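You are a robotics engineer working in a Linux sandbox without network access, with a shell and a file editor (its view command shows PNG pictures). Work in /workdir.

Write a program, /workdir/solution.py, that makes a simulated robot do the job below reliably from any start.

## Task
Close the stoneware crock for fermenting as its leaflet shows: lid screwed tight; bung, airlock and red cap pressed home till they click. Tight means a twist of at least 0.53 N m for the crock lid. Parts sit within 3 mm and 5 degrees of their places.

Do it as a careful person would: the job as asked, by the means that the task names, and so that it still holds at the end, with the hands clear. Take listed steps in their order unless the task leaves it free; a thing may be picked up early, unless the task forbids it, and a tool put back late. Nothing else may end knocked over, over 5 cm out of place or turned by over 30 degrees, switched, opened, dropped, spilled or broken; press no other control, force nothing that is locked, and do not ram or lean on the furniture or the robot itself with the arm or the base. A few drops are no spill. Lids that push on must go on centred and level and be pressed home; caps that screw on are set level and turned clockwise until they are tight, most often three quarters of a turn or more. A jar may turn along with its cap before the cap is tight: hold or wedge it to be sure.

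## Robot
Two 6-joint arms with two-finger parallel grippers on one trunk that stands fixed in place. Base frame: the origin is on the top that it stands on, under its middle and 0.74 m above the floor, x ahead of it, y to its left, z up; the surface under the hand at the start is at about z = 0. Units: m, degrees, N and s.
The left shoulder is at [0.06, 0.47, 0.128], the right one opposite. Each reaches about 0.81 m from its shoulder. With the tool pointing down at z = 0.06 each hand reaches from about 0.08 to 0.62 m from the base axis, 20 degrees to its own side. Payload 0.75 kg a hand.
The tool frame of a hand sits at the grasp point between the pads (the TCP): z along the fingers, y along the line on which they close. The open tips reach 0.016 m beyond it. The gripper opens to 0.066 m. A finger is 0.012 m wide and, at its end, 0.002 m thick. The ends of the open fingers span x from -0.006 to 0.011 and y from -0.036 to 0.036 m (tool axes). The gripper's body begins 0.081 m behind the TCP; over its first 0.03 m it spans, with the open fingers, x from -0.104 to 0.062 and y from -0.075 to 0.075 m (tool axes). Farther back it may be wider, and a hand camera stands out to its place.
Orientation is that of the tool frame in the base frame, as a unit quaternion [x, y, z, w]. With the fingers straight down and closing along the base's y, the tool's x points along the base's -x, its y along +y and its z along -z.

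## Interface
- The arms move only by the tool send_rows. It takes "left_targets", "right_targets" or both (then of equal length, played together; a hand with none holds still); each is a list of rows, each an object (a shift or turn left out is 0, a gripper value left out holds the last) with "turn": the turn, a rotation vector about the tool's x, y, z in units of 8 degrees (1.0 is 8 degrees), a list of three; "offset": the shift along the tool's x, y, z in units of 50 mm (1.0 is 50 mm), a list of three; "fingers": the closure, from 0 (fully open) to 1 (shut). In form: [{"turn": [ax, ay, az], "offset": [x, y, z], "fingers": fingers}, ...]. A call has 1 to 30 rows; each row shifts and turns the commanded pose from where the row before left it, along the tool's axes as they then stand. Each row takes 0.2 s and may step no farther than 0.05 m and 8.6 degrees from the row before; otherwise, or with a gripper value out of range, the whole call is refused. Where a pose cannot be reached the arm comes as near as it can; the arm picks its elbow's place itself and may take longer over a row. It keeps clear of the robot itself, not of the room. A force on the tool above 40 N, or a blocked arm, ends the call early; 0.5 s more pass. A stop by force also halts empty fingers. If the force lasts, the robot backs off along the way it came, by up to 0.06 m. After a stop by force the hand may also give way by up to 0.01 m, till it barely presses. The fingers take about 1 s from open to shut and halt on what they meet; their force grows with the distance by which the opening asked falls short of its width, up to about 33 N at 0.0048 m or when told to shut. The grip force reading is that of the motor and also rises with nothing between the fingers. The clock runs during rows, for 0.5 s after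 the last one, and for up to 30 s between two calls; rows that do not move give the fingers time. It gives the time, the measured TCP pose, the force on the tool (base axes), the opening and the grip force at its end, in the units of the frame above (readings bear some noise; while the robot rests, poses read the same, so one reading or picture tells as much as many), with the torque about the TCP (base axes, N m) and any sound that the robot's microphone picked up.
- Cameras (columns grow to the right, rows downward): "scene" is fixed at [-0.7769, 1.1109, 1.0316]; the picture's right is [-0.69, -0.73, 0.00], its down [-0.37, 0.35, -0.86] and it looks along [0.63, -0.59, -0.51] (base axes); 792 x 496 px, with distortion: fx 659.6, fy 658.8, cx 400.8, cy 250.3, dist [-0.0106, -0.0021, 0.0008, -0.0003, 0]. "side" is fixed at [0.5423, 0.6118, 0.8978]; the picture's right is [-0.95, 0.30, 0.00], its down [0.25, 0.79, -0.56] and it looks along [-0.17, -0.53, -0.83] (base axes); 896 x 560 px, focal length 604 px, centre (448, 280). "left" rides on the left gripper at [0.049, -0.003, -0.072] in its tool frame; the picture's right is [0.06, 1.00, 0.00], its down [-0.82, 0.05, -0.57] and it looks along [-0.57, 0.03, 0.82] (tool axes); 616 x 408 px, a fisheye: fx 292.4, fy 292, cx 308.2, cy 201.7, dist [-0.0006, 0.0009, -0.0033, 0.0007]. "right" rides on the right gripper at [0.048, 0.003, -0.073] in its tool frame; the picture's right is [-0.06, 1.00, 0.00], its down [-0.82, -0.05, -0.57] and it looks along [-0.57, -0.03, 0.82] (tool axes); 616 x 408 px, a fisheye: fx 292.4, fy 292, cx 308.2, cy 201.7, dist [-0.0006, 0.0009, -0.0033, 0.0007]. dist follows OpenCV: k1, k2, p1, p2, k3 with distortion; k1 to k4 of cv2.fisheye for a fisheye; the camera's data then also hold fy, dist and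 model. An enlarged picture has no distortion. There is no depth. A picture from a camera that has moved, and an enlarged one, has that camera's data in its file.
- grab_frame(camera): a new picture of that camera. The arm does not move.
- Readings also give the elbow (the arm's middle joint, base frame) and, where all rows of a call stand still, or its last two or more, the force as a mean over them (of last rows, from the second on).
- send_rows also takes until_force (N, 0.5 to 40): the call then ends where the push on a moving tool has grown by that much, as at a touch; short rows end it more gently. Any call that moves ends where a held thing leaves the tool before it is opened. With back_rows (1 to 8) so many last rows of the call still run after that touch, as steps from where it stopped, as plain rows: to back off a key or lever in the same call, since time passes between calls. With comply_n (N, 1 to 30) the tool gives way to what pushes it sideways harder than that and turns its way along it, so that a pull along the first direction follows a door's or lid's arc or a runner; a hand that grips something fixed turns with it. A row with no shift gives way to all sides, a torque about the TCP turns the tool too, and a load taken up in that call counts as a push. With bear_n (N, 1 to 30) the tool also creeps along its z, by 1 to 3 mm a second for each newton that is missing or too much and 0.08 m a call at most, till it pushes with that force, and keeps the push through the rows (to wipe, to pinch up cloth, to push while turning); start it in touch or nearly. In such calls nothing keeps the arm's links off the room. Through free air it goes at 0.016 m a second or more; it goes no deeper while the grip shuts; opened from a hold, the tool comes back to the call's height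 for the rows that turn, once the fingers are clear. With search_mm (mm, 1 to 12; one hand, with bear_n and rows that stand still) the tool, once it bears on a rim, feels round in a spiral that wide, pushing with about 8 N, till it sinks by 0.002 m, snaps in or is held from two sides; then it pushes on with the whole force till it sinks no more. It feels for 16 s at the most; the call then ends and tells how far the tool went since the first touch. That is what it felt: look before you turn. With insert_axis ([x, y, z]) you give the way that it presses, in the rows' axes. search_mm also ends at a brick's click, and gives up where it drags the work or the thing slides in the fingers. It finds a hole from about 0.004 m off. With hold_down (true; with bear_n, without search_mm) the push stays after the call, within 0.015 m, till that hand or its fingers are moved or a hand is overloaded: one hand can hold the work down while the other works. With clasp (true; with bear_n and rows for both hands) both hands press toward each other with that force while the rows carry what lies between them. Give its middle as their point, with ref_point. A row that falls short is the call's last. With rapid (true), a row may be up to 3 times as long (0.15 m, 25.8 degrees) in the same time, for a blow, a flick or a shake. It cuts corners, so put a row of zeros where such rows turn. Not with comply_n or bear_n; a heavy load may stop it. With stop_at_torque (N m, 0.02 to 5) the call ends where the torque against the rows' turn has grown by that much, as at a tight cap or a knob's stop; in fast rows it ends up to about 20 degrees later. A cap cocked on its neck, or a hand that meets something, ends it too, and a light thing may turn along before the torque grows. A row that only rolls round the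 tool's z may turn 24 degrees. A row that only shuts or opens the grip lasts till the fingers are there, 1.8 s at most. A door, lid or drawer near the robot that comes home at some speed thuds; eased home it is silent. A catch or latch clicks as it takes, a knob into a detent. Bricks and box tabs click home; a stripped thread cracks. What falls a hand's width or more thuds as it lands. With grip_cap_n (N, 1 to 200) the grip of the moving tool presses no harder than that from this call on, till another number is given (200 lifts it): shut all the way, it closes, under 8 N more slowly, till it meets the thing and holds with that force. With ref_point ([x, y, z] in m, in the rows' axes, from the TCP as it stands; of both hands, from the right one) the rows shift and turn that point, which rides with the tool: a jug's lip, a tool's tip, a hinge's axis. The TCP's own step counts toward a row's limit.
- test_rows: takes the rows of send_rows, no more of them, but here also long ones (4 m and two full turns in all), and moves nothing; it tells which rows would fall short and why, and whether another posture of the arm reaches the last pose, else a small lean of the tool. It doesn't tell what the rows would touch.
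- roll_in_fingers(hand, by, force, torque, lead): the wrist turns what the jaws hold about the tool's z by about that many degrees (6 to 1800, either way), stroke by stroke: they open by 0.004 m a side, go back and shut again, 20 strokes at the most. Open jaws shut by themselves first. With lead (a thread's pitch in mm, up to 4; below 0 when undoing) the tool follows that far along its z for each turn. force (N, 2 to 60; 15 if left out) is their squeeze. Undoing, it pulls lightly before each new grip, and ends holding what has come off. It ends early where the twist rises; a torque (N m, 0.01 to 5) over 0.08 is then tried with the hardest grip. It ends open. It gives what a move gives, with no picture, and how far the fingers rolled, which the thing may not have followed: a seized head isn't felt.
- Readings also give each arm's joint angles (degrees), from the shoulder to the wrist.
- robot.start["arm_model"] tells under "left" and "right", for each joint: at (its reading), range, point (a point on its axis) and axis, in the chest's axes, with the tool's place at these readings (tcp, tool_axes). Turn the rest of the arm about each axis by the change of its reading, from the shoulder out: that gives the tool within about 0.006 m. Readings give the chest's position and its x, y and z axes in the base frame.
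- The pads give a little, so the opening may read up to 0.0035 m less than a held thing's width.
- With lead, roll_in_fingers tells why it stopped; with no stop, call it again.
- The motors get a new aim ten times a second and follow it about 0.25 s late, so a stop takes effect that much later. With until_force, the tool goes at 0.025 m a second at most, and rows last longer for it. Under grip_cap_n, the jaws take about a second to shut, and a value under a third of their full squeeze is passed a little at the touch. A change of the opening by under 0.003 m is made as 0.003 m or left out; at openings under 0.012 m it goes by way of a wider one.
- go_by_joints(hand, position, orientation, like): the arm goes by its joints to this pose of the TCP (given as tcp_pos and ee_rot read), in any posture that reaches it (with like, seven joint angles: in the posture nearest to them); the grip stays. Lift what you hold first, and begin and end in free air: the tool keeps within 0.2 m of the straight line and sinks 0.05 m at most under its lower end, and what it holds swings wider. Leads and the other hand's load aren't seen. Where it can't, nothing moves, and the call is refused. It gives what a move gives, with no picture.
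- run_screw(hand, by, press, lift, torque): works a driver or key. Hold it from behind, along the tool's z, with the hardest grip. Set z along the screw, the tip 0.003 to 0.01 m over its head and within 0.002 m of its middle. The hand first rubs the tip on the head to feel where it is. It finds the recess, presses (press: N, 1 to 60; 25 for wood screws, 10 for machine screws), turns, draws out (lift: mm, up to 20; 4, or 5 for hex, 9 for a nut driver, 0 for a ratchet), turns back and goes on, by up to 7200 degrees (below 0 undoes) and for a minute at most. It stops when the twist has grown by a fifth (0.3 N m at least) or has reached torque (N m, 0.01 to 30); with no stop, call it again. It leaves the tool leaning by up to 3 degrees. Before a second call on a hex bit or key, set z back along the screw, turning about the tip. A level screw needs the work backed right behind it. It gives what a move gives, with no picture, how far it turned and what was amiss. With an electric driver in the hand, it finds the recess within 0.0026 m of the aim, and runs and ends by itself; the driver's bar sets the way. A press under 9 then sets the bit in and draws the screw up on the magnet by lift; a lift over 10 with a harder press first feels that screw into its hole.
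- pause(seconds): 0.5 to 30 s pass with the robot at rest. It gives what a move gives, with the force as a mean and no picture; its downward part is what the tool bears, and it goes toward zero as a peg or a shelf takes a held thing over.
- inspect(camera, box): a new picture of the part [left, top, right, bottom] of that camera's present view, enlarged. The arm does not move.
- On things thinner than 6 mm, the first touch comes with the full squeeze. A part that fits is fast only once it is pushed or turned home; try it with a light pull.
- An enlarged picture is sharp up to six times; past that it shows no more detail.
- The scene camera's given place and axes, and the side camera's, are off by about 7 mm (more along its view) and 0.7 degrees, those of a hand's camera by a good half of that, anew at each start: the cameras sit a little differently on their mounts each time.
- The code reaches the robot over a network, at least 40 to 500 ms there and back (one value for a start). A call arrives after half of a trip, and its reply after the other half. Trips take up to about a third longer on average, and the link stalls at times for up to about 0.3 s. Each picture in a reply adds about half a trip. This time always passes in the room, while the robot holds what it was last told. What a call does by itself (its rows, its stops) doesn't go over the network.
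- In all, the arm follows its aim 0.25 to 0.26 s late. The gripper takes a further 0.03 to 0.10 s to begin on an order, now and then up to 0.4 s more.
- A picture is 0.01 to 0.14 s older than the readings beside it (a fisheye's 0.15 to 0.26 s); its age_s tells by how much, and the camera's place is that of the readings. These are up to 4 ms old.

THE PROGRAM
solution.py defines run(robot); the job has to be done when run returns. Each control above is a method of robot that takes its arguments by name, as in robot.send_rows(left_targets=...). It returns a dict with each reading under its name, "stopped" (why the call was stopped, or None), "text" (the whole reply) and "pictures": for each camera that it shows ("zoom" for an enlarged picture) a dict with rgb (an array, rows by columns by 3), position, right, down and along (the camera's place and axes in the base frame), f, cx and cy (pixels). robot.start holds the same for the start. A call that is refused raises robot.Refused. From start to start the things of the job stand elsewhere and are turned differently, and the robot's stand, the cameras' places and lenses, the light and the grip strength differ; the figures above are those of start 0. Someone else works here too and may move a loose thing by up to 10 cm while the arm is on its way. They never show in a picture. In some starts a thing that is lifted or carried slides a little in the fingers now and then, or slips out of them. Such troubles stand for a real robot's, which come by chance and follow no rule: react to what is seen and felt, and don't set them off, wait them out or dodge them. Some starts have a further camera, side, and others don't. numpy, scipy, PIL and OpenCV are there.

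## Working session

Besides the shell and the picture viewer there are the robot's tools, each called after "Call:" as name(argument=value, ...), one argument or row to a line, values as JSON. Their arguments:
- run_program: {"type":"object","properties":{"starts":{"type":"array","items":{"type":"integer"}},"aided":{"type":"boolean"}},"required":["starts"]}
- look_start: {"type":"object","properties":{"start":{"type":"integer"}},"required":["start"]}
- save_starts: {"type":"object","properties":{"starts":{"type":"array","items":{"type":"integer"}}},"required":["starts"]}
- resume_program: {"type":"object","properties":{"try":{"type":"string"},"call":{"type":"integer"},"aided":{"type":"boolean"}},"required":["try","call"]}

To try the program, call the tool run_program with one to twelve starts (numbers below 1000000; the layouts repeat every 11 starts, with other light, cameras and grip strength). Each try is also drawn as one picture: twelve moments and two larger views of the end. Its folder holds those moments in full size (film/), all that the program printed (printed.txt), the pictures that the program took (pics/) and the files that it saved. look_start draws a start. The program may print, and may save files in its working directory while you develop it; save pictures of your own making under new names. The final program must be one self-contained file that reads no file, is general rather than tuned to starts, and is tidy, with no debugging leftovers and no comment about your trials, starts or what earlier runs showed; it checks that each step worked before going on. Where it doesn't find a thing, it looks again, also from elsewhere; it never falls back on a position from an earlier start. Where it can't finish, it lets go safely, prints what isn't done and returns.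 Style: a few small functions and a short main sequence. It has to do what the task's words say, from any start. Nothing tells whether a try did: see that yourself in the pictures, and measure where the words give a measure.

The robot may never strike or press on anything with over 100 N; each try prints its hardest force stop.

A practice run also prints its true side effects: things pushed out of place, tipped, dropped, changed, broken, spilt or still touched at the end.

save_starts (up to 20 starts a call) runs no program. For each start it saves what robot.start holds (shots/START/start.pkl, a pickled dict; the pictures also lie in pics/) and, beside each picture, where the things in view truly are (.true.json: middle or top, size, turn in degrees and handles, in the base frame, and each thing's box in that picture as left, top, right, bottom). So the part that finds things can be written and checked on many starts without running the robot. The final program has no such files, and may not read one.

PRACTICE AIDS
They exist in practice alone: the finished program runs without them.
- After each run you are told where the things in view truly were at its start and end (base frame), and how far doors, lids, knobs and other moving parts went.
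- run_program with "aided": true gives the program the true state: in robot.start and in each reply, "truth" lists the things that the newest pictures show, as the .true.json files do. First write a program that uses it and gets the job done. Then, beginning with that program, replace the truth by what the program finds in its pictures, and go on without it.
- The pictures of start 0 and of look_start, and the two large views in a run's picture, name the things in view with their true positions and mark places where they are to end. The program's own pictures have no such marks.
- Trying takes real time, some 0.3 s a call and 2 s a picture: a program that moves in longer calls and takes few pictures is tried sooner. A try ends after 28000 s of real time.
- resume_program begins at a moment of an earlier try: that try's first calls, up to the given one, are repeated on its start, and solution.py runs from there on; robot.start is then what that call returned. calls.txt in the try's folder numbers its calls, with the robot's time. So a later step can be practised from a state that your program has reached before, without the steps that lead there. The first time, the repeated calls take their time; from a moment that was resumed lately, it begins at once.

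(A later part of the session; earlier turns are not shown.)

```bash
cd /workdir; cat src/e_move.py src/f_find.py
```

```text
# ---------------------------------------------------------------- moving and looking

class Trouble(Exception):
    """A step that went wrong and may be tried again."""


OPEN = .066
PLAY = np.array([.1, .75, .28, .1, .18, .15]) * DEG     # how far a joint's aim leads before it follows
STIFFNESS = np.array([100, 160, 300, 70, 70, 15])       # N m per radian that it leads beyond that
TIP = shift(3 * MM, 0, 13 * MM)
FINE, ROUGH = spread((.7, .7, 2), (.7, .7, 3)), spread((2, 2, 3), (1.5, 1.5, 3))


class Cell:
    """The robot together with what is known about it and its work."""

    def __init__(self, robot):
        self.robot, self.belief, self.felt = robot, Belief(robot.start), robot.start
        self.frame, self.moved, self.clicks = self.belief.frame, False, 0
        self.slack, self.strain = ({hand: np.zeros(6) for hand in SIDE} for _ in range(2))

    def call(self, control, **arguments):
        try:
            reply = getattr(self.robot, control)(**arguments)
        except self.robot.Refused as refusal:
            raise Trouble(f'{control} was refused: {refusal}')
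        self.belief.read(reply)
        self.felt, self.moved = {**self.felt, **reply}, control == 'send_rows'
        heard = str(reply.get('heard'))
        self.clicks += heard.count('snap') + heard.count('click') - heard.count('pop')
        return reply

    def send(self, hand, rows, **options):
        """Plays the rows. True if they ended at the torque asked for; any other stop is trouble."""
        for first in range(0, len(rows), 30):
            stopped = self.call('send_rows', **{hand + '_targets': rows[first:first + 30]}, **options)['stopped']
            if stopped:
                self.strain[hand] = np.zeros(6)
                if 'torque grew' in stopped:
                    return True
                raise Trouble(stopped)
        return False

    def follow(self, hand, moves, pace, **options):
        """Moves the joints' aims by one move after the other, and by at most pace in a row."""
        aims = [joints(hand, self.belief.reading[hand]) + self.slack[hand] + self.strain[hand]]
        for move in moves:
            v = between(*links(hand, np.array([aims[-1], aims[-1] + move]))[1])
            count = 1 + int(max(abs(move).max() / pace, norm(v[:3]) / .046, norm(v[3:]) / (8 * DEG)))
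            aims += list(np.linspace(aims[-1], aims[-1] + move, count + 1)[1:])
        path = links(hand, np.array(aims))[1]
        rows = [{'offset': list(v[:3] / .05), 'turn': list(v[3:] / (8 * DEG))} for v in between(path[:-1], path[1:])]
        return self.send(hand, rows + [{}], **options)

    def play(self, hand, postures, pace):
        """Goes through the postures, from the present one on, taking up each joint's slack where it turns back."""
        moves, slack = np.diff(postures, axis=0), self.slack[hand]
        for move in moves:
            slack, before = np.where(abs(move) > 1e-6, np.sign(move) * PLAY, slack), slack
            move += slack - before
        self.follow(hand, moves, pace)
        self.slack[hand] = slack

    def push(self, hand, path, force, pace=.6 * DEG, **options):
        """Follows the tool poses in touch with the work, and bears down harder by force without tilting the tool."""
        q = joints(hand, np.array([self.frame(hand), *path]))
        lever = self.miss(hand, path[-1], links(hand, q[-1] + 1e-6 * np.eye(6))[1])[:, 2] / 1e-6
        moves = np.diff(q, axis=0) - force * lever / STIFFNESS / len(path)
        stopped = self.follow(hand, moves, pace, **options)
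        if not stopped:
            self.strain[hand] += q[0] + moves.sum(0) - joints(hand, self.frame(hand))
        return stopped

    def relax(self, hand):
        if self.strain[hand].any():
            self.follow(hand, [-self.strain[hand]], DEG)
            self.strain[hand] = np.zeros(6)

    def held(self, hand):
        return next((name for name, parent in self.belief.parent.items() if parent == hand), None)

    def miss(self, hand, T, goal):
        """The shift and turn in base axes from tool pose T to the goal, at the held part or else at the fingertips."""
        point = inv(self.frame(hand)) @ self.frame(self.held(hand)) if self.held(hand) else TIP
        v, R = between(T @ point, goal @ point), (T @ point)[:3, :3]
        return np.concatenate([v[..., :3] @ R.T, v[..., 3:] @ R.T], -1)

    def near(self, hand, goal, allowed):
        return abs(self.miss(hand, self.frame(hand), goal) / allowed).max() < 1

    def glide(self, hand, goal, allowed=FINE):
        """One short move towards the goal. Joints whose sticking would do more harm than good stay as they are."""
        q = joints(hand, self.frame(hand))
        wanted, here = joints(hand, goal) - q, links(hand, q)[1]
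        J = self.miss(hand, here, links(hand, q + 1e-6 * np.eye(6))[1]).T / 1e-6 / allowed[:, None]
        choices = []
        for used in np.array(list(np.ndindex((2,) * 6)))[1:]:
            move = np.linalg.lstsq(J * used, J @ wanted, rcond=1e-9)[0] * used
            unsure = used * (.06 * DEG + .03 * abs(move) + .1 * abs(np.sign(move) * PLAY - self.slack[hand]))
            choices.append((np.hypot(norm(J @ (move - wanted)), norm(J * unsure)), move))
        move = min(choices, key=lambda choice: choice[0])[1]
        self.play(hand, [q, q + move], 2 * DEG)

    def touches(self, hand):
        """Whether the hand bears on something with more than its joints' friction can feign."""
        return self.felt[hand + '_wrist_force'][2] > 9

    def settle(self, hand, goal, allowed=FINE, tries=6):
        """Repeats short moves until the soft arm really rests at the goal, but not against something in the way."""
        strain = np.zeros(3)
        for _ in range(tries):
            if self.near(hand, goal, allowed) or self.touches(hand) or norm(strain) > 14 * MM:
                break
            self.glide(hand, goal, allowed)
            strain += self.miss(hand, self.frame(hand), goal)[:3]

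    def lift(self, hand, height):
        goal = up(height, self.frame(hand))
        self.glide(hand, goal)
        if not self.near(hand, goal, spread(12, 10)):
            self.glide(hand, goal)

    def travel(self, hand, goal):
        if not self.near(hand, goal, spread(10, 4)):
            postures = route(self.belief, hand, goal)
            if postures is None:
                raise Trouble(f'no clear way for the {hand} hand')
            self.play(hand, postures, 8 * DEG)
            self.settle(hand, goal, spread(10, 4), 2)

    def fingers(self, hand, opening):
        if abs(self.belief.opening[hand] - min(opening, OPEN)) > 2 * MM:
            self.send(hand, [{'fingers': float(np.clip(1 - opening / OPEN, 0, 1))}, {}])

    def view(self, hand, around=None):
        """A new picture of the hand's camera, enlarged round the given points if there are any."""
        if self.moved:
            self.call('pause', seconds=.5)
        if around is None:
            picture = self.call('grab_frame', camera=hand)['pictures'][hand]
        else:
            wide = self.robot.start['pictures'][hand]
            uv = View(hand, wide).project(carry(inv(self.belief.camera(hand)), around))
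            half = np.clip(.6 * np.ptp(uv, axis=0).max() + 8, 52, 180)
            middle = ((uv.min(0) + uv.max(0)) / 2).clip(half, np.array(wide['rgb'].shape[1::-1]) - half)
            box = [int(v) for v in np.r_[middle - half, middle + half]]
            picture = self.call('inspect', camera=hand, box=box)['pictures']['zoom']
        self.belief.age(hand), self.belief.age(OTHER[hand])
        view = View(hand, picture)
        cover_fingers(self.belief, view)
        return view

    def look(self, hand, around=None):
        """Fits every known part in a new picture. Tells for each whether it was there, as fit_part does."""
        view = self.view(hand, around)
        return {name: fit_part(self.belief, view, name) for name in self.belief.parent}

    def skin(self, name, share=1.):
        return carry(self.frame(name), skin_points(name, share))


def rest(cell, *hands):
    for hand in hands:
        cell.travel(hand, shift(.2, .36 * SIDE[hand], .3) @ pointing(-40 * DEG * SIDE[hand], 0))


def watch(cell, hand, target, distance, tilts, across=None):
    """Brings the hand's camera to that distance from a point, if possible looking across the given direction."""
    yaw, tilt = (a.ravel() for a in np.meshgrid(YAWS, np.array(tilts) * DEG))
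    T = shift(*target) @ pointing(yaw, tilt) @ shift(z=-distance) @ spin(1, 14 * DEG) @ shift(-.049, 0, .072)
    worth = ease(cell.belief, hand, T, OPEN)
    if worth.max() < .2:
        raise Trouble(f'the {hand} camera finds no place to look from')
    worth += -.15 * norm(joints(hand, T)[:, [3, 5]], axis=1) - 9 * (worth < .2) + .1 * RANDOM.random(len(T))
    if across is not None:
        worth -= .4 * abs(T[:, :3, 1] @ across)
    cell.fingers(hand, OPEN)
    cell.travel(hand, T[worth.argmax()])


# ---------------------------------------------------------------- finding the parts

LOOKOUTS = [(.3, .03), (.15, .12), (.46, .16), (.3, .32), (.48, .36), (.14, .3), (.5, 0)]


def sliding(T, mm, degrees):
    """The spread of a part at T that may have slid and turned on what it rests on."""
    upward = abs(T[2, :3])
    return spread(mm * np.sqrt(1.001 - upward ** 2), degrees * upward * [1, 1, 0])


def spot(cell, view, name):
    """Searches a picture for a part, and takes the place for true if an enlarged picture bears it out."""
    found = search(cell.belief, view, name)
    if not found or found.worth < .28:
        return False
    close = cell.view(view.hand, carry(found.pose, skin_points(name, 1.5)))
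    found = search(cell.belief, close, name)
    if not found or found.worth < .4:
        return False
    level = spread(8 if name == 'seal' else .5, (.3, .3, 0))
    cell.belief.put(name, found.pose, None, sliding(found.pose, 40, 15) + level)
    learn_fit(cell.belief, close, name, found.fit)
    return True


def scan(cell, hand, target, distance, tilts, wanted):
    """Looks at a place on the table for the wanted parts. Gives those that are still missing."""
    try:
        watch(cell, hand, (*target, 0), distance, tilts)
    except Trouble:
        return wanted
    view = cell.view(hand)
    for name in cell.belief.parent:
        fit_part(cell.belief, view, name)
    return [name for name in wanted if not spot(cell, view, name)]


def survey(cell, wanted, at_least=0):
    """Looks over the table from above, then from aslant, until the wanted parts are found."""
    for tilts in ((10, 20, 30), (35, 45)):
        for first, last in ((0, 4), (4, None)):
            for hand in SIDE:
                for count, (x, y) in enumerate(LOOKOUTS[first:last]):
                    if wanted or count < at_least:
                        wanted = scan(cell, hand, (x, y * SIDE[hand]), .37, tilts, wanted)
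                rest(cell, hand)
            if not wanted:
                return
    raise Trouble('not found: ' + ', '.join(wanted))


def find(cell, name):
    """Looks closely for a part where it was last, and if it has gone, everywhere else."""
    place = (cell.frame(name) @ shift(z=PROFILE[name][:, 1].max() / 2))[:2, 3]
    hand = 'left' if place[1] > 0 else 'right'
    cell.belief.parent.pop(name)
    missing = scan(cell, hand, place, .25, (10, 20, 30), [name])
    rest(cell, hand)
    survey(cell, missing)


def get_bearings(cell):
    for hand in SIDE:
        fit_mount(cell.belief, View(hand, cell.robot.start['pictures'][hand]))
    rest(cell, *SIDE)
    survey(cell, list(SHAPES), at_least=3)
```

```bash
cd /workdir; cat src/g_steps.py src/h_main.py
```

```text
# ---------------------------------------------------------------- taking and placing

# Where the fingertips take a part (height on it, offset from its axis) and how wide it is there. Its seat above
# the crock's foot, how high over the seat it begins to go in, and how far it is led. The most it is pressed with.
Job = namedtuple('Job', 'height offset width seat entry led force')
JOBS = {name: Job(*np.array(job[:-1]) * MM, job[-1]) for name, job in {
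    'weight': (19, 0, 21.8, 122, 40, 4, 2),
    'seal': (2.5, 48.5, 9, 158, 4, 2.5, 0),
    'lid': (27, 0, 39.6, 153, 9, 3, 3),
    'bung': (19, 0, 29.1, 178.4, 14, 9, 33),
    'airlock': (42, 0, 34.6, 185, 19, 14, 33),
    'float': (24.5, 0, 22.7, 213.5, 46, 27, 0),
    'cap': (4.5, 0, 41.6, 250, 10, 7, 33),
}.items()}
CLICKING = ('bung', 'airlock', 'cap')
ROOM = 20 * MM      # how much wider than a part the fingers open
Grip = namedtuple('Grip', 'worth hand take give')


def seat(cell, name):
    return cell.frame('crock') @ shift(z=JOBS[name].seat)


def holds(height, offset, tilt):
    """The tool in a part's frame, for each way round its axis."""
    return spin(2, YAWS) @ shift(0, offset, height + 5 * MM * abs(np.sin(tilt))) @ pointing(0, tilt) @ inv(TIP)


def comfort(cell, hand, name, T, touching):
    """How well the hand can come down to each of the poses T, with a straight wrist and level fingers preferred."""
    worth = np.min([ease(cell.belief, hand, up(z, T), JOBS[name].width + ROOM, touching) for z in (0, .05)], 0)
    roll = abs(T[:, 2, 1])
    return worth - .15 * norm(joints(hand, T)[:, [3, 5]], axis=1) - roll - 9 * (roll > .4) - (worth < 0)


def plan_grip(cell, name, whim):
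    """The hand, and its poses on the part at both ends, that make taking and placing easiest; whim varies that."""
    job, here, there = JOBS[name], cell.frame(name), seat(cell, name)
    tilts = np.array(range(45, 96, 5) if abs(here[2, 2]) < .5 else range(0, 46, 5)) * DEG
    grips, liking = [], whim * RANDOM.random(len(YAWS))
    for hand, tilt, offset in product(SIDE, {*tilts, *-tilts}, {job.offset, -job.offset}):
        H = holds(job.height, offset, tilt)
        take = comfort(cell, hand, name, here @ H, (name,)) - liking
        give = comfort(cell, hand, name, there @ H, tuple(SHAPES))
        worth = min(take.max(), give.max()) + .1 * (take.max() + give.max()) - .5 * abs(tilt)
        grips.append(Grip(worth, hand, H[take.argmax()], H[give.argmax()]))
    return max(grips, key=lambda grip: grip.worth)


def gripping(cell, hand, name):
    width = JOBS[name].width
    return .5 * width < cell.belief.opening[hand] < width + 4 * MM and cell.felt[hand + '_grasp_force'] > 8


def grasp(cell, hand, name, hold):
    """Comes down on a part, watching it on the way, and closes the fingers with the tool at hold in its frame."""
    loose = cell.belief.parent[name] or name
    cell.fingers(hand, JOBS[name].width + ROOM)
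    cell.travel(hand, up(.055, cell.frame(name) @ hold))
    for height, closely in ((.025, False), (.008, True)):
        cell.belief.doubt(loose, sliding(cell.frame(loose), 2, 2))
        if cell.look(hand, cell.skin(name) if closely else None)[name] is False:
            raise Trouble(f'the {name} is not where it was')
        cell.settle(hand, up(height, cell.frame(name) @ hold), ROUGH, 2)
    goal = cell.frame(name) @ hold
    cell.settle(hand, goal, spread(1.2, (1, 1, 3)))
    if not cell.near(hand, goal, spread((4, 4, 4.5), 5)):
        raise Trouble(f'the fingers did not get down to the {name}')
    cell.fingers(hand, 0)
    if not gripping(cell, hand, name):
        raise Trouble(f'the fingers missed the {name}')


def take(cell, name, grip):
    grasp(cell, grip.hand, name, grip.take)
    cell.belief.put(name, cell.frame(name), grip.hand, spread(1.5, (3, 3, 0)))
    cell.lift(grip.hand, .05)
    cell.look(grip.hand)


def aim(cell, name, grip, height):
    """The tool pose that has the held part upright at that height over its seat, however it lies in the fingers."""
    in_hand, wanted = inv(cell.frame(grip.hand)) @ cell.frame(name), up(height, seat(cell, name))
    planned = wanted @ grip.give @ in_hand
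    lean = np.cross(planned[:3, 2], wanted[:3, 2])
    upright = step(np.r_[0, 0, 0, unit(lean) * np.arccos(min(1, planned[:3, 2] @ wanted[:3, 2]))]) @ planned
    return pose(upright[:3, :3], wanted[:3, 3]) @ inv(in_hand)


def measure(cell, name, around=None):
    """Looks with both hands at a part and at what it goes on. Tells whether each of them was seen."""
    looks = [cell.look(hand, around) for hand in SIDE]
    base = [other for other, parent in cell.belief.parent.items() if parent == 'crock' and other != name] + ['crock']
    return any(look[name] for look in looks), any(look[other] for look in looks for other in base)


def align(cell, name, grip):
    """Carries the part over its seat and lines it up there, with the other hand's camera looking from the side."""
    hand, entry = grip.hand, JOBS[name].entry
    cell.travel(hand, aim(cell, name, grip, entry + .025))
    watch(cell, OTHER[hand], up(entry, seat(cell, name))[:3, 3], .25, (55, 65, 75), cell.frame(hand)[:3, 1])
    cell.belief.doubt('crock', sliding(cell.frame('crock'), 3, 0))
    cell.belief.doubt(name, spread(2, (4, 4, 0)))
    measure(cell, name)
    for _ in range(4):
        cell.settle(hand, aim(cell, name, grip, entry + 7 * MM))
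        cell.belief.doubt(name, spread(1, (2, 2, 0)))
        seen = measure(cell, name, np.r_[cell.skin(name), cell.skin(name) - [0, 0, .02]])
        if not gripping(cell, hand, name) or not all(seen):
            raise Trouble(f'the {name} was not seen over the crock')
        if cell.near(hand, aim(cell, name, grip, entry + 7 * MM), spread((2, 2, 5), (2, 2, 10))):
            return
    raise Trouble(f'the {name} does not come into line')


def lower(cell, name, grip):
    job = JOBS[name]
    for height in np.linspace(job.entry + 3 * MM, job.led, 2 + int((job.entry - job.led) / (6 * MM))):
        cell.settle(grip.hand, aim(cell, name, grip, height), spread((.7, .7, 1.5), (1, 1, 3)), 2)


def bear_down(cell, hand, goal, force, enough=lambda: False):
    """Presses harder and harder up to that force, keeping the tool straight over the goal."""
    for _ in range(3 + force // 3):
        missing = force - cell.felt[hand + '_wrist_force'][2]
        if enough() or missing < 1 or norm(cell.felt[hand + '_wrist_force']) > 35:
            break
        cell.push(hand, [up(-cell.miss(hand, cell.frame(hand), goal)[2], goal)], min(missing, 4))


def press_cap(cell):
    """Presses on the middle of the cap with the shut fingertips, until all that is under it has clicked home."""
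    cap, options = cell.frame('cap'), []
    for hand, tilt in product(SIDE, np.arange(-45, 46, 5) * DEG):
        corner = shift(*FINGER_EDGES[0, int(tilt < 0)] * [1, 0, 1])
        H = spin(2, YAWS) @ shift(z=PROFILE['cap'][:, 1].max()) @ pointing(0, tilt) @ inv(corner)
        worth = comfort(cell, hand, 'cap', cap @ H, tuple(SHAPES)) - .5 * abs(abs(tilt) - 15 * DEG)
        options.append((worth.max(), hand, H[worth.argmax()]))
    _, hand, hold = max(options, key=lambda option: option[0])
    cell.fingers(hand, 0)
    cell.travel(hand, up(.03, cell.frame('cap') @ hold))
    for height in (12 * MM, 4 * MM):
        cell.look(hand, cell.skin('cap'))
        cell.settle(hand, up(height, cell.frame('cap') @ hold), ROUGH, 3)
    cell.push(hand, [cell.frame('cap') @ hold], 2)
    bear_down(cell, hand, cell.frame(hand), 33, lambda: cell.clicks >= len(CLICKING))
    cell.relax(hand)
    cell.lift(hand, .04)


def let_go(cell, hand, name):
    cell.relax(hand)
    cell.fingers(hand, JOBS[name].width + ROOM)
    cell.lift(hand, .055)


def seated(cell, name, height):
    off = between(cell.frame('crock') @ shift(z=height), cell.frame(name))
    lean = np.arccos(min(1, cell.frame(name)[2, 2]))
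    return norm(off[:2]) < 2.7 * MM and abs(off[2]) < (6 if name == 'weight' else 2.7) * MM and lean < 4 * DEG


def place(cell, name, grip):
    """Sets the held part on its seat, presses it home if it is one that clicks, and checks where it has ended."""
    job, hand = JOBS[name], grip.hand
    align(cell, name, grip)
    lower(cell, name, grip)
    if job.force:
        cell.push(hand, [aim(cell, name, grip, 0)], 2)
    if name in CLICKING:
        bear_down(cell, hand, aim(cell, name, grip, 0), job.force, lambda: cell.clicks > CLICKING.index(name))
        if cell.clicks <= CLICKING.index(name):
            raise Trouble(f'the {name} did not click')
    leeway = spread(.3, (.3, .3, 0)) if name in CLICKING else spread(2.5, (3, 3, 0))
    cell.belief.put(name, seat(cell, name), 'crock', leeway)
    cell.belief.doubt('crock', sliding(cell.frame('crock'), 2, 0))
    let_go(cell, hand, name)
    if not measure(cell, name, cell.skin(name))[0] or not seated(cell, name, job.seat):
        raise Trouble(f'the {name} does not sit right')
    if name in CLICKING and cell.clicks <= CLICKING.index(name):
        raise Trouble(f'the {name} came loose')


# ---------------------------------------------------------------- screwing the lid

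LID_TIGHT_AT, THREAD_PITCH = 148 * MM, 5 * MM
TIGHT = .75      # N m as read: the twist that is asked for, with a margin for the joints' friction


def plan_stroke(cell):
    """The hand, its pose on the lid's knob and the angle for a long and easy clockwise stroke."""
    lid, strokes = cell.frame('lid'), []
    for hand, tilt in product(SIDE, np.arange(-25, 26, 5) * DEG):
        H = holds(24 * MM, 0, tilt) @ shift(1.5 * MM)
        worth = np.min([ease(cell.belief, hand, up(z, lid @ H), .06, tuple(SHAPES)) for z in (0, .05)], 0)
        for count in (6, 9, 13):
            least = np.min([np.roll(worth, k) for k in range(count + 1)], 0)
            strokes.append((least.max() + .04 * count - abs(tilt), hand, H[least.argmax()], count * YAWS[1]))
    return max(strokes, key=lambda stroke: stroke[0])[1:]


def turn_lid(cell, hand, angle, **options):
    """Turns the gripped lid clockwise. Gives the angle reached and whether the torque ended the turn."""
    axis, tool = shift(*cell.frame('lid')[:3, 3]), cell.frame(hand)
    path = axis @ spin(2, -np.linspace(0, angle, 2 + int(angle / (5 * DEG)))[1:]) @ inv(axis) @ tool
    stopped = cell.push(hand, path, 0, 8 * DEG, **options)
    return between(cell.frame(hand) @ inv(tool), np.eye(4))[5], stopped


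def tighten(cell, hand):
    """Bears down, so that the crock stands fast, and turns on by small steps until the twist is there."""
    bear_down(cell, hand, cell.frame(hand), 20)
    twist = 0
    for _ in range(20):
        turn_lid(cell, hand, 2 * DEG)
        twist = max(twist, cell.felt[hand + '_torque'][2])
        if twist >= TIGHT:
            break
    return twist


def screw_lid(cell):
    hand, hold, stroke = plan_stroke(cell)
    for _ in range(int(600 * DEG / stroke)):
        grasp(cell, hand, 'lid', hold)
        bear_down(cell, hand, cell.frame(hand), 13)
        angle, stopped = turn_lid(cell, hand, stroke, stop_at_torque=.4)
        twist = tighten(cell, hand) if stopped else 0
        lower_by = shift(z=-THREAD_PITCH * angle / (2 * np.pi))
        cell.belief.put('lid', cell.frame('lid') @ lower_by, 'crock', spread(.5, (.5, .5, 0)))
        let_go(cell, hand, 'lid')
        if stopped:
            break
    watch(cell, OTHER[hand], cell.frame('lid')[:3, 3], .25, (55, 65, 75))
    cell.belief.doubt('crock', sliding(cell.frame('crock'), 4, 0))
    cell.belief.doubt('lid', spread((0, 0, 1.5), (1, 1, 0)))
    measure(cell, 'lid')
    if twist < TIGHT - .1 or not seated(cell, 'lid', LID_TIGHT_AT):
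        raise Trouble('the lid is not tight')
    cell.belief.put('lid', cell.frame('crock') @ shift(z=LID_TIGHT_AT), 'crock', spread(.3, (.2, .2, 0)))


# ---------------------------------------------------------------- the job

def back_off(cell):
    """Gets both hands out of whatever they are in. What is still in the fingers stays there."""
    for hand in SIDE:
        cell.relax(hand)
        name = cell.held(hand)
        if name and not gripping(cell, hand, name):
            cell.belief.put(name, cell.frame(name), None, spread(50, 0))
        if not cell.held(hand):
            cell.fingers(hand, cell.belief.opening[hand] + 12 * MM)
        if cell.frame(hand)[2, 3] < .3:
            cell.lift(hand, .05)
    rest(cell, *[hand for hand in SIDE if not cell.held(hand)])


def put_on(cell, name):
    grip = None
    for attempt in range(6):
        try:
            if cell.belief.parent.get(name) not in SIDE:
                find(cell, name)
                grip = plan_grip(cell, name, whim=.2 * attempt)
                take(cell, name, grip)
            place(cell, name, grip)
            return
        except Trouble as trouble:
            print(f'{name}: {trouble}')
            back_off(cell)
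    raise Trouble(f'the {name} could not be put on')


def run(robot):
    cell, to_do = Cell(robot), list(JOBS)
    try:
        get_bearings(cell)
        while to_do:
            put_on(cell, to_do[0])
            rest(cell, *SIDE)
            if to_do[0] == 'lid':
                screw_lid(cell)
                rest(cell, *SIDE)
            to_do.pop(0)
        print('The crock is closed.')
    except Trouble as trouble:
        print(f'Stopped, since {trouble}. Not done: {", ".join(to_do)}.')
```

```bash
cd /workdir; ls; ls dev; cat dev/mk.sh dev/dbg.py dev/harness.py; cat dev/e13.py; cat dev/tr.py
```

```text
dev
pics
runs
shots
solution.py
src
start0
base.py
cal.pkl
cal.py
cal2.py
cal3.py
col.py
core.py
dbg.py
det.pkl
det.py
det2.py
ds.pkl
ds.py
e1.py
e10.py
e11.py
e12.py
e13.py
e2.py
e3.py
e4.py
e5.py
e6.py
e7.py
e8.py
e9.py
exp.py
fing.pkl
fing.py
fit0.py
g.npy
geo.py
geo2.py
geo3.py
geo4.py
harness.py
k1.py
k2.py
k3.py
k4.py
k5.py
k6.py
mk.sh
mont.py
shapes0.py
t1.py
t2.py
t3.py
t4.py
t5.py
t6.py
tr.py
views.pkl
#!/bin/bash
cd /workdir; cat src/[a-h]_*.py dev/dbg.py dev/harness.py "$@" > solution.py; python3 -c "import ast;ast.parse(open('solution.py').read())"
TRUE={'crock':'stoneware crock','weight':'glass weight','seal':'rubber seal','lid':'crock lid','bung':'rubber bung','airlock':'airlock','float':'airlock float','cap':'airlock cap'}
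def true_pose(tr,name):
    t=tr[TRUE[name]]; c=np.array(t['centre']); h=PROFILE[name][:,1].max()
    if abs(t.get('tilt',0) or 0)>45: return shift(*c)@spin(2,t['yaw']*DEG)@spin(1,np.pi/2)@shift(z=-h/2)
    if c[2]<.1: c[2]=h/2+(.012 if name=='seal' else 0)
    return shift(*c)@shift(z=-h/2)
def overlay(belief,view,names=None,gain=1.25):
    im=(255*np.clip(view.rgb[:,:,::-1]/255*gain,0,1)**.75).astype(np.uint8).copy()
    im[cv2.morphologyEx(view.free,cv2.MORPH_GRADIENT,np.ones((2,2),np.uint8))>0]=(255,200,0)
    for name in names or belief.parent:
        M=inv(belief.camera(view.hand))@belief.frame(name); X,_=visible_outline(belief,view,name,M)
        for p in view.project(carry(M,X)): cv2.circle(im,tuple(int(v) for v in np.round(p*16)),13,(255,0,255),-1,cv2.LINE_AA,4)
    return im

import pickle, time as _time, traceback, builtins
np.set_printoptions(suppress=True,linewidth=170,precision=1)
class Dev:
    notes=''; log=[]; truth={}; n=0; last={}; cell=None; t0=_time.time(); lines=[]; fit=None
def note(*a):
    Dev.lines.append(f'[{Dev.n}] '+' '.join(str(x) for x in a))
def print(*a):
    note('PRINT',*a); builtins.print(f'[{Dev.n}]',*a)
def _strip(r):
    r=dict(r)
    if r.get('pictures'): r['pictures']={k:{a:b for a,b in p.items() if a!='rgb'} for k,p in r['pictures'].items()}
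    return r
_init=Cell.__init__
def _i(s,robot):
    _init(s,robot); Dev.cell=s; Dev.log=[('start',{},_strip(robot.start))]; Dev.last.update(robot.start)
    Dev.truth.update({t['name']:t for t in robot.start.get('truth',[])})
Cell.__init__=_i
_call=Cell.call
def _c(s,control,**kw):
    r=_call(s,control,**kw); Dev.n+=1; rr=_strip(r); rr['n']=Dev.n; Dev.log.append((control,kw,rr)); Dev.last.update(r)
    for t in r.get('truth',[]):
        old=Dev.truth.get(t['name'])
        if old and t['name'] in TRUE.values() and old['centre'][2]<.12 and norm(np.array(old['centre'])-t['centre'])>.004:
            n=[k for k in TRUE if TRUE[k]==t['name']][0]
            if s.belief.parent.get(n) not in SIDE: note('MOVED',n,old['centre'],'->',t['centre'],'tilt',t.get('tilt'))
        Dev.truth[t['name']]=t
    if r['stopped']: note('stopped:',r['stopped'])
    if r.get('heard'): note('heard:',r['heard'])
    return r
Cell.call=_c
_view=Cell.view
def _v(s,hand,around=None):
    Dev.view=_view(s,hand,around); Dev.notes=''
    b=s.belief; Dev.log[-1][2]['belief']=pickle.dumps({k:getattr(b,k) for k in vars(b)})
    return Dev.view
Cell.view=_v
_match=match
def match(belief,view,name,M,S):
    f=_match(belief,view,name,M,S); Dev.fit=f; return f
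_fit=fit_part
def fit_part(belief,view,name,*a,**k):
    ok=_fit(belief,view,name,*a,**k)
    if ok is not None: Dev.notes+=f' {name}{"" if ok else "!"}:{Dev.fit.share:.2f}'
    return ok
_look=Cell.look
def _l(s,hand,around=None):
    r=_look(s,hand,around); note(f'   look {hand}{"" if around is None else " zoom"}',Dev.notes)
    cv2.imwrite(f'o{Dev.n:03d}.jpg',overlay(s.belief,Dev.view)); return r
Cell.look=_l
_search=search
def search(belief,view,name,*a,**k):
    f=_search(belief,view,name,*a,**k)
    if f and f.worth>.2:
        T=f.pose@step(f.fit.step)@shift(z=PROFILE[name][:,1].max()/2); t=Dev.truth.get(TRUE[name])
        note(f'   search {name} {view.hand} {"wide" if view.picture.get("model")=="fisheye" else "zoom"} {f.worth:.2f} share {f.fit.share:.2f} at {T[:3,3]*1000} axis {T[:3,2]}',t and f"off {(T[:3,3]-t['centre'])*1000} axis.true {T[:3,2]@true_pose(Dev.truth,name)[:3,2]:.1f}")
    return f
def tilt_of(T): return np.degrees(T[:2,2])
def fm(h): return f"F{np.array(Dev.last[h+'_wrist_force'])} M{np.array(Dev.last[h+'_torque'])*100} op{Dev.last[h+'_opening']*1000:.1f} g{Dev.last[h+'_grasp_force']}"
def tr(*names):
    if TRUE['crock'] not in Dev.truth: return ''
    k=np.array(Dev.truth[TRUE['crock']]['centre'])*[1,1,0]
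    return ' '.join(f"{n}{(np.array(Dev.truth[TRUE[n]]['centre'])-k*(n!='crock'))*1000} t{Dev.truth[TRUE[n]]['tilt']} y{Dev.truth[TRUE[n]]['yaw']:.0f}" for n in names if TRUE[n] in Dev.truth)
def stack():
    if TRUE['crock'] not in Dev.truth: return ''
    T=Dev.truth; k=np.array(T[TRUE['crock']]['centre'])*[1,1,0]
    return ' '.join(f"{n[0]}{np.round((np.array(T[TRUE[n]]['centre'])-k*(n!='crock'))*1000).astype(int).tolist()}t{T[TRUE[n]]['tilt']}".replace(' ','') for n in ('crock','bung','airlock','cap') if TRUE[n] in T and T[TRUE[n]]['centre'][2]>.08)
def bel(n):
    c=Dev.cell
    if n not in c.belief.parent: return f'{n} lost'
    T=c.frame(n)@shift(z=PROFILE[n][:,1].max()/2); return f"bel{(T[:3,3]-c.frame('crock')[:3,3])*1000} tilt{tilt_of(T)} | true {tr(n)}"
def _wrap(fn,say):
    f=globals()[fn]
    def g(*a,**k):
        r=f(*a,**k); note(fn,say(r,*a,**k)); return r
    globals()[fn]=g
_wrap('plan_grip',lambda r,c,n,*a,**k: f"===== {n} {r.hand} tilt {np.degrees(np.arcsin(-r.take[2,0])):.0f} worth {r.worth:.2f}")
_wrap('grasp',lambda r,c,h,n,H: f"{n} miss{c.miss(h,c.frame(h),c.frame(n)@H)/spread(1,1)} {fm(h)}")
_wrap('take',lambda r,c,n,g: f"{bel(n)} {fm(g.hand)}")
_wrap('align',lambda r,c,n,g: f"{bel(n)} {fm(g.hand)}")
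_wrap('lower',lambda r,c,n,g: f"{bel(n)} {fm(g.hand)}")
_wrap('let_go',lambda r,c,h,n: f"{tr(n,'crock')} {fm(h)}")
_wrap('seated',lambda r,c,n,z: f"{r} {bel(n)}")
_wrap('turn_lid',lambda r,c,h,*a,**k: f"{r[0]/DEG:.0f} {r[1]} {tr('lid','crock')} {fm(h)}")
_push=Cell.push
def _p(s,h,path,f,*a,**k):
    r=_push(s,h,path,f,*a,**k); n=s.held(h)
    if f: note(f'push {f:.0f}',f'off{s.miss(h,path[-1],s.frame(h))/spread(1,1)}',fm(h),stack())
    return r
Cell.push=_p
_relax=Cell.relax
def _r(s,h):
    w=s.strain[h]/DEG; _relax(s,h); n=s.held(h)
    if w.any(): note('relax',w,fm(h),stack())
Cell.relax=_r
def save():
    pickle.dump(Dev.log,open('log.pkl','wb')); open('notes.txt','w').write('\n'.join(Dev.lines)+f'\nreal {_time.time()-Dev.t0:.0f} s, cpu {_time.process_time():.0f} s\n')
def resume(robot,run,n):
    log=pickle.load(open(f'/workdir/runs/{run}/log.pkl','rb')); first=log[0][2]
    class R:
        def __getattr__(s,k): return getattr(robot,k)
    r=R(); r.start=dict(first); r.start['pictures']={k:dict(p,rgb=np.zeros((408,616,3),np.uint8)) for k,p in first['pictures'].items()}
    cell=Cell(r)
    for _,_,rep in log[1:n+1]:
        if 'belief' in rep:
            for k,v in pickle.loads(rep['belief']).items(): setattr(cell.belief,k,v)
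        hd=str(rep.get('heard')); cell.clicks+=hd.count('snap')-hd.count('pop'); cell.belief.read(rep); cell.felt={**cell.felt,**rep}; Dev.last.update(rep); Dev.truth.update({t['name']:t for t in rep.get('truth',[])})
    Dev.log=log[:n+1]; Dev.n=n
    return cell
main=run
def run(robot):
    try: main(robot)
    finally: save()
def main(robot):
    cell=resume(robot,'020_start9',343); h='right'
    home=cell.frame(h); note('start',stack(),cell.clicks)
    def pull(n,steps=14):
        for i in range(steps):
            cell.push(h,[up(-cell.miss(h,cell.frame(h),home)[2],home)],-1)
            if cell.clicks<n or cell.frame(h)[2,3]>home[2,3]+.003: break
        cell.relax(h)
    def again(force=34):
        cell.settle(h,up(.004,home),FINE,3); cell.push(h,[home],2)
        n=cell.clicks; bear_down(cell,h,home,force,lambda: cell.clicks>n)
        cell.call('pause',seconds=3); note('held',stack(),fm(h),cell.clicks); cell.relax(h); note('pressed',stack(),cell.clicks)
    pull(cell.clicks); again()
    pull(cell.clicks); cell.settle(h,up(.012,home),FINE,3); note('out',stack()); again()
    pull(cell.clicks); cell.settle(h,up(.03,home),FINE,3); note('out',stack()); cell.settle(h,up(.015,home),FINE,3); again()
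    pull(cell.clicks)
import pickle,numpy as np,sys
run=sys.argv[1]; log=pickle.load(open(f'/workdir/runs/{run}/log.pkl','rb')); T={}
rng=[range(int(a),int(b)+1) for a,b in (s.split('-') for s in sys.argv[2:])]
for i,(c,kw,r) in enumerate(log):
    T.update({x['name']:x for x in r.get('truth',[])})
    if any(i in g for g in rng):
        k=np.array(T['stoneware crock']['centre'])*[1,1,0]
        print(i,c[:5],repr(r.get('heard')),' '.join(f"{n[-4:]}{np.round((np.array(T[n]['centre'])-k)*1000).astype(int).tolist()}t{T[n]['tilt']}/{round(T[n]['foot_top_z'][0]*1000)},{round(T[n]['foot_top_z'][1]*1000)}".replace(' ','') for n in ('stoneware crock','rubber bung','airlock','airlock cap') if n in T and T[n]['centre'][2]>.08))
```

View /workdir/start0/pics/000_side.png

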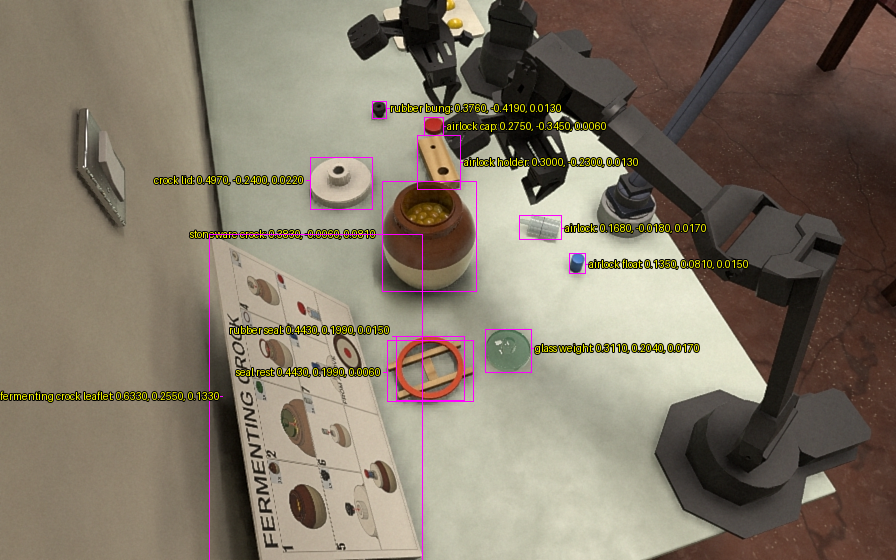

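```bash
cd /workdir; ls runs | tail -22; grep -E "turn_lid|push|relax|grasp lid|let_go lid|PRINT" runs/020_start5/notes.txt | cut -c1-210 | sed -n 1,60p
```

```text
009_start1
009_start6
010_start0
011_start0
012_start1
013_start1
014_start0
015_start0
016_start0
017_start0
018_start0
019_start1
019_start4
020_start10
020_start15
020_start3
020_start5
020_start7
020_start9
021_start9
022_start9
023_start9
[84] push 2 bel[ -1.2   1.5 142.3] tilt[-0.5  0.3] | true weight[  0.   1. 142.] t1 y-33 F[ 2.3 -4.  -2.6] M[ 0. -5. -2.] op20.6 g33.3 4.   9.  81.] t0 y-106
[85] relax [ 0.1  0.7  0.2 -0.3 -0.2  0.3]  F[  7.9 -11.5  -0.3] M[12. 13.  5.] op20.6 g32.8
[152] grasp lid miss[ 0.8 -0.6  0.5  0.3  0.3  1.3] F[1.1 2.5 7.1] M[-29.  12. -29.] op40.9 g32.4
[170] push 2 bel[ -1.1   1.  176. ] tilt[0.  0.4] | true lid[  0.   0. 175.] t0 y129 F[ 1.1  1.2 13.2] M[-17.  23.  -5.] op40.9 g33.0 4.   9.  81.] t0 y-106
[171] relax [-0.2  0.1  0.8  0.5 -0.6 -0.9]  F[-5.6 -8.8 -1.6] M[26. -5. 12.] op40.9 g32.9
[173] let_go lid[  0.   0. 175.] t0 y129 crock[414.   9.  81.] t0 y-106 F[ -8.4 -11.9  -6.8] M[ 14. -13.  -1.] op59.7 g0.0
[192] grasp lid miss[ 0.5 -0.1 -0.5  0.1  0.1 -0.1] F[  5.7 -11.    4.6] M[29. 25. 14.] op39.7 g32.9
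[193] push 5 tool[-0.  -0.  -0.  -0.1  0.  -0. ] F[  8.  -12.7   4.2] M[19.  8.  8.] op39.7 g33.1 4.   9.  81.] t0 y-106
[194] push 5 tool[-0.   0.1 -0.1 -0.1  0.  -0. ] F[ 10.1 -15.7   7.8] M[  9. -12.   8.] op39.7 g33.1 4.   9.  81.] t0 y-106
[195] push 3 tool[-0.1  0.2  0.  -0.1  0.  -0. ] F[ 4.  -3.4  2.3] M[-50. -31.  -6.] op39.7 g33.0 4.   9.  81.] t0 y-106
[196] push 5 tool[-0.6  0.3 -0.1 -0.1  0.2 -0. ] F[ 5.3 -3.1  7. ] M[-38.  -8.  -7.] op39.7 g32.9 4.   9.  81.] t0 y-106
[197] push 4 tool[-0.   0.2 -0.1  0.2  0.3  0.1] F[ 7.9 -6.8 13.8] M[-51.   7. -14.] op39.7 g33.2 4.  10.  81.] t0 y-106
[198] turn_lid 60 False lid[  0.   0. 174.] t0 y69 crock[407.   6.  81.] t0 y-114 F[ 4.6 -8.5 12.5] M[  2. -35.  17.] op39.7 g33.0
[199] relax [0.2 3.2 1.2 0.2 1.3 0.1]  F[ 1.6 -5.3  0.6] M[ -2. -17.   2.] op39.7 g33.2
[201] let_go lid[  0.   0. 174.] t0 y69 crock[407.   6.  81.] t0 y-114 F[-9.1 10.6 -6.6] M[-15.  -7.   0.] op59.7 g0.0
[212] grasp lid miss[ 0.7 -0.5 -0.7 -0.5  0.6 -1.1] F[  8.8 -13.3   3.2] M[18. 22. 17.] op39.7 g32.4
[213] push 5 tool[-0.1  0.2 -0.  -0.1  0.  -0. ] F[  9.8 -14.3   3.8] M[-10. -12.   0.] op39.7 g32.8 7.   6.  81.] t0 y-114
[214] push 5 tool[-0.4  0.1  0.2 -0.1  0.  -0. ] F[ 10.4 -14.9   7.3] M[-50. -10. -15.] op39.7 g33.5 7.   6.  81.] t0 y-114
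[215] push 4 tool[ 0.   0.2  0.  -0.  -0.1  0.1] F[ 13.  -19.9  12.4] M[-47.  -5.  -6.] op39.7 g33.3 7.   6.  81.] t0 y-114
[216] turn_lid 62 False lid[  0.   0. 174.] t0 y8 crock[394.   2.  81.] t0 y-128 F[-5.8  1.   0.4] M[-14. -68.  16.] op39.7 g33.0
[217] relax [ 0.7  2.4  0.2  0.3  0.2 -0.5]  F[  7.  -10.1  -0.2] M[-22. -40.   5.] op39.7 g32.8
[219] let_go lid[  0.   0. 174.] t0 y7 crock[394.   2.  81.] t0 y-128 F[-1.4  1.2 -4.6] M[-14.  -6.   1.] op59.7 g0.0
[229] grasp lid miss[-0.2  0.1 -0.8  0.1  0.2 -0.4] F[ 3.3 -3.1 -0.5] M[  3. -31.   3.] op40.0 g32.7
[230] push 5 tool[-0.1  0.1 -0.1 -0.  -0.1  0. ] F[ 10.5 -15.2   4. ] M[-10.   9.  -8.] op40.0 g33.5 4.   2.  81.] t0 y-128
[231] push 5 tool[-0.2  0.3  0.1 -0.1 -0.1 -0.1] F[ 10.3 -12.9   6.1] M[-22. -20.  -4.] op40.0 g32.8 4.   3.  81.] t0 y-128
[232] push 5 tool[ 0.   0.1 -0.1 -0.2 -0.1 -0. ] F[ 10.2 -13.9   9.6] M[-31. -31. -13.] op40.0 g32.7 4.   3.  81.] t0 y-128
[233] push 1 tool[-1.1  1.6  0.5  0.1  0.4  0.5] F[ 4.5 -2.   5. ] M[-69. -29.  -3.] op40.0 g33.1 4.   4.  82.] t1 y-127
[234] push 5 tool[ 0.3  0.1 -0.2  0.   0.3  0.6] F[ 10.9 -14.1  16.6] M[-6. 24. 10.] op40.0 g32.1 4.   4.  82.] t1 y-127
[235] turn_lid 62 False lid[  0.   0. 173.] t0 y-53 crock[384.  -1.  81.] t0 y-139 F[-2.  -3.3  7.5] M[-22. -69.  16.] op39.7 g32.5
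[236] relax [ 0.5  3.7  0.   0.4  1.5 -0.3]  F[  9.2 -11.1  -0.3] M[-7. 16. -2.] op39.7 g33.1
[238] let_go lid[  0.   0. 173.] t0 y-53 crock[384.  -1.  81.] t0 y-139 F[ 0.2 -0.1 -4. ] M[-18.  -8.   1.] op59.7 g0.1
[249] grasp lid miss[-0.6 -0.2 -1.   0.2  0.7 -0.6] F[ 4.2 -5.8  0. ] M[-19. -21. -12.] op40.0 g32.4
[250] push 5 tool[-0.   0.1 -0.1 -0.1 -0.1 -0.1] F[  7.6 -12.5   2.3] M[10. 10.  5.] op40.0 g32.6 4.  -1.  81.] t0 y-139
[251] push 5 tool[ 0.1  0.1 -0.1 -0.1 -0.1 -0.1] F[  6.7 -10.1   5.5] M[ -6.  -6. -10.] op40.0 g32.1 4.  -1.  81.] t0 y-139
[252] push 5 tool[-0.1  0.3  0.  -0.1  0.   0.1] F[ 6.8 -8.5  7.8] M[-23. -25.  -5.] op40.0 g32.2 4.   0.  81.] t0 y-139
[253] push 3 tool[-0.4 -0.  -0.2 -0.1  0.2  0.1] F[ 6.5 -6.1  8.5] M[-50. -25. -14.] op40.0 g32.2 3.   0.  81.] t0 y-139
[254] push 2 tool[-0.2  0.3 -0.  -0.2  0.3  0.4] F[ 4.5 -3.1  8.5] M[-73. -17. -20.] op40.0 g31.6 3.   0.  81.] t0 y-138
[255] push 2 tool[-0.1  0.1 -0.  -0.   0.3  0.3] F[ 6.4 -9.6 15. ] M[-49.   0.  -2.] op40.0 g32.4 4.   0.  81.] t0 y-138
[256] turn_lid 60 False lid[ -1.   1. 173.] t1 y-112 crock[382.   0.  82.] t1 y-140 F[ 4.1 -3.2 11.9] M[-16. -65.  12.] op39.7 g32.1
[257] relax [-0.3  3.9  0.4 -0.3  2.  -0.1]  F[ 3.5 -6.1  1.3] M[14. -4. -5.] op39.7 g31.8
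[259] let_go lid[  0.   0. 172.] t0 y-111 crock[382.  -1.  81.] t0 y-140 F[ 0.  -1.7 -3.3] M[-13.  -3.  -2.] op59.7 g0.0
[272] grasp lid miss[ 0.1  0.3  1.5 -1.1 -0.8 -4.1] F[-2.2  6.3  0.1] M[-51. -13.  -4.] op40.3 g32.6
[273] push 5 tool[ 0.  -0.  -0.1 -0.1 -0.1 -0. ] F[ 2.7 -5.5 12.2] M[ 4.  5. 18.] op40.3 g32.9 2.  -1.  81.] t0 y-140
[274] turn_lid 60 False lid[  0.   0. 171.] t0 y-171 crock[382.  -1.  81.] t0 y-140 F[-1.7  4.   1.3] M[-30. -14.  13.] op40.3 g32.6
[275] relax [-0.2  0.4  0.7 -0.2 -0.1  0.3]  F[-3.8  4.8 -0.5] M[-25. -24.  15.] op40.3 g32.5
[277] let_go lid[  0.   0. 171.] t0 y-171 crock[382.  -1.  81.] t0 y-140 F[-7.8  9.6 -6.2] M[-16.  -4.  -2.] op59.2 g0.0
[288] grasp lid miss[ 0.8  0.3 -0.7 -0.1 -0.3  0.4] F[  5.7 -11.5   0.6] M[53.  5. 16.] op39.7 g33.0
[289] push 5 tool[ 0.   0.1 -0.1 -0.1 -0.1 -0.1] F[ 5.8 -8.5  0.6] M[-9. -9. -4.] op39.7 g32.5 2.  -1.  81.] t0 y-140
[290] push 5 tool[ 0.   0.1 -0.1 -0.1 -0.1 -0. ] F[ 5.  -7.6  2.5] M[ -3. -27.   3.] op39.7 g33.0 2.  -1.  81.] t0 y-140
[291] push 5 tool[-0.1  0.1 -0.  -0.1  0.3 -0.3] F[ 3.5 -3.   4.8] M[-10. -41.   3.] op39.7 g32.6 2.  -1.  81.] t0 y-140
[292] push 5 tool[-0.2  0.6 -0.1 -0.1  0.3  0.2] F[ 6.3 -4.7  8.6] M[-62.  -9. -19.] op39.7 g32.6 2.  -1.  81.] t0 y-140
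[293] push 2 tool[ 0.2 -0.  -0.1 -0.2  0.1  0.4] F[ 7.5 -9.9 14.3] M[-62.   9. -14.] op39.7 g32.7 2.  -1.  81.] t0 y-140
[294] turn_lid 61 False lid[  0.   0. 171.] t0 y129 crock[377.  -3.  81.] t0 y-146 F[ 2.2 -4.3  9.7] M[-12. -56.  11.] op39.7 g32.7
[295] relax [-0.2  3.4  0.8  0.5  1.6 -0.6]  F[ 0.4 -3.5 -2.2] M[ 10. -26.  11.] op39.7 g33.2
[297] let_go lid[  0.   0. 171.] t0 y128 crock[376.  -3.  81.] t0 y-146 F[-1.8  3.1 -3.4] M[-14.  -7.   5.] op59.7 g0.1
[307] grasp lid miss[ 0.3  0.2 -0.4  0.6  0.1  0.1] F[ 2.2  0.5 -4.8] M[-39. -35. -11.] op39.7 g32.7
[308] push 5 tool[ 0.1  0.1 -0.  -0.   0.1  0.1] F[ 4.4 -4.9 -0.7] M[-32.  -9. -10.] op39.7 g32.9 6.  -3.  81.] t0 y-146
[309] push 5 tool[ 0.2 -0.1 -0.1 -0.2 -0.1 -0.4] F[ 5.  -6.2  1.2] M[-30. -41.  -8.] op39.7 g32.6 6.  -3.  81.] t0 y-146
[310] push 5 tool[-0.6  0.7 -0.2 -0.  -0.   0.1] F[ 5.3 -4.6  4.8] M[-69. -22. -20.] op39.7 g32.5 6.  -3.  81.] t0 y-146
[311] push 5 tool[ 0.   0.3 -0.  -0.2  0.   0.2] F[ 10.3 -13.8  15.7] M[-6.  4.  5.] op39.7 g32.7 6.  -3.  81.] t0 y-146
```

```bash
cd /workdir; cat dev/k4.py; echo ------; cat dev/k6.py | head -40; sed -n 172,192p runs/020_start5/calls.txt | cut -c1-150
```

```text
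exec(open('k1.py').read().split("D=[]")[0])
run=sys.argv[1]; a,b=int(sys.argv[2]),int(sys.argv[3])
log=pickle.load(open(f'../runs/{run}/log.pkl','rb'))
np.set_printoptions(precision=2)
for h in SIDE:
    cmd=rd(log[0][2],h)
    for i,(c,kw,r) in enumerate(log):
        if c!='send_rows' or h+'_targets' not in kw: continue
        for row in kw[h+'_targets']:
            cmd=cmd@step(np.r_[np.array(row.get('offset',[0,0,0]))*.05,np.array(row.get('turn',[0,0,0]))*8*DEG])
        if r['stopped']: cmd=rd(r,h)
        if a<=i<=b:
            q=joints(h,rd(r,h)); J=jac(h,q); F=np.array(r[h+'_wrist_force']); M=np.array(r[h+'_torque'])
            print(i,h[0],'q',q/DEG,'lead',(joints(h,cmd)-q)/DEG,'tauF',(J[:3].T@F)[[0,1,2,4]],'tauM',(J[3:].T@M)[3:])
------
exec(open('k2.py').read().split("def pred")[0])
for k in ([100,170,300,70,70,15],[100,150,300,70,70,15],[100,150,400,70,100,15]):
  print(k)
  for d in D: print(d[1],f'tilt {d[6]:.0f}','moved',d[4]/spread(1,1),'pred',d[2]@((d[2].T@np.r_[0,0,d[3][2],0,0,0])/np.array(k))/spread(1,1))
172 274.7 s send_rows
173 276.9 s send_rows
174 278.0 s pause
175 278.1 s inspect
176 278.7 s inspect
177 282.9 s send_rows
178 288.5 s send_rows
179 289.8 s send_rows
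180 296.0 s send_rows
181 297.1 s pause
182 297.2 s grab_frame
183 298.9 s send_rows
184 299.9 s send_rows
185 301.0 s pause
186 301.1 s inspect
187 303.2 s send_rows
188 304.2 s send_rows
189 305.4 s send_rows
190 306.4 s send_rows
191 307.4 s send_rows
192 308.8 s send_rows
```

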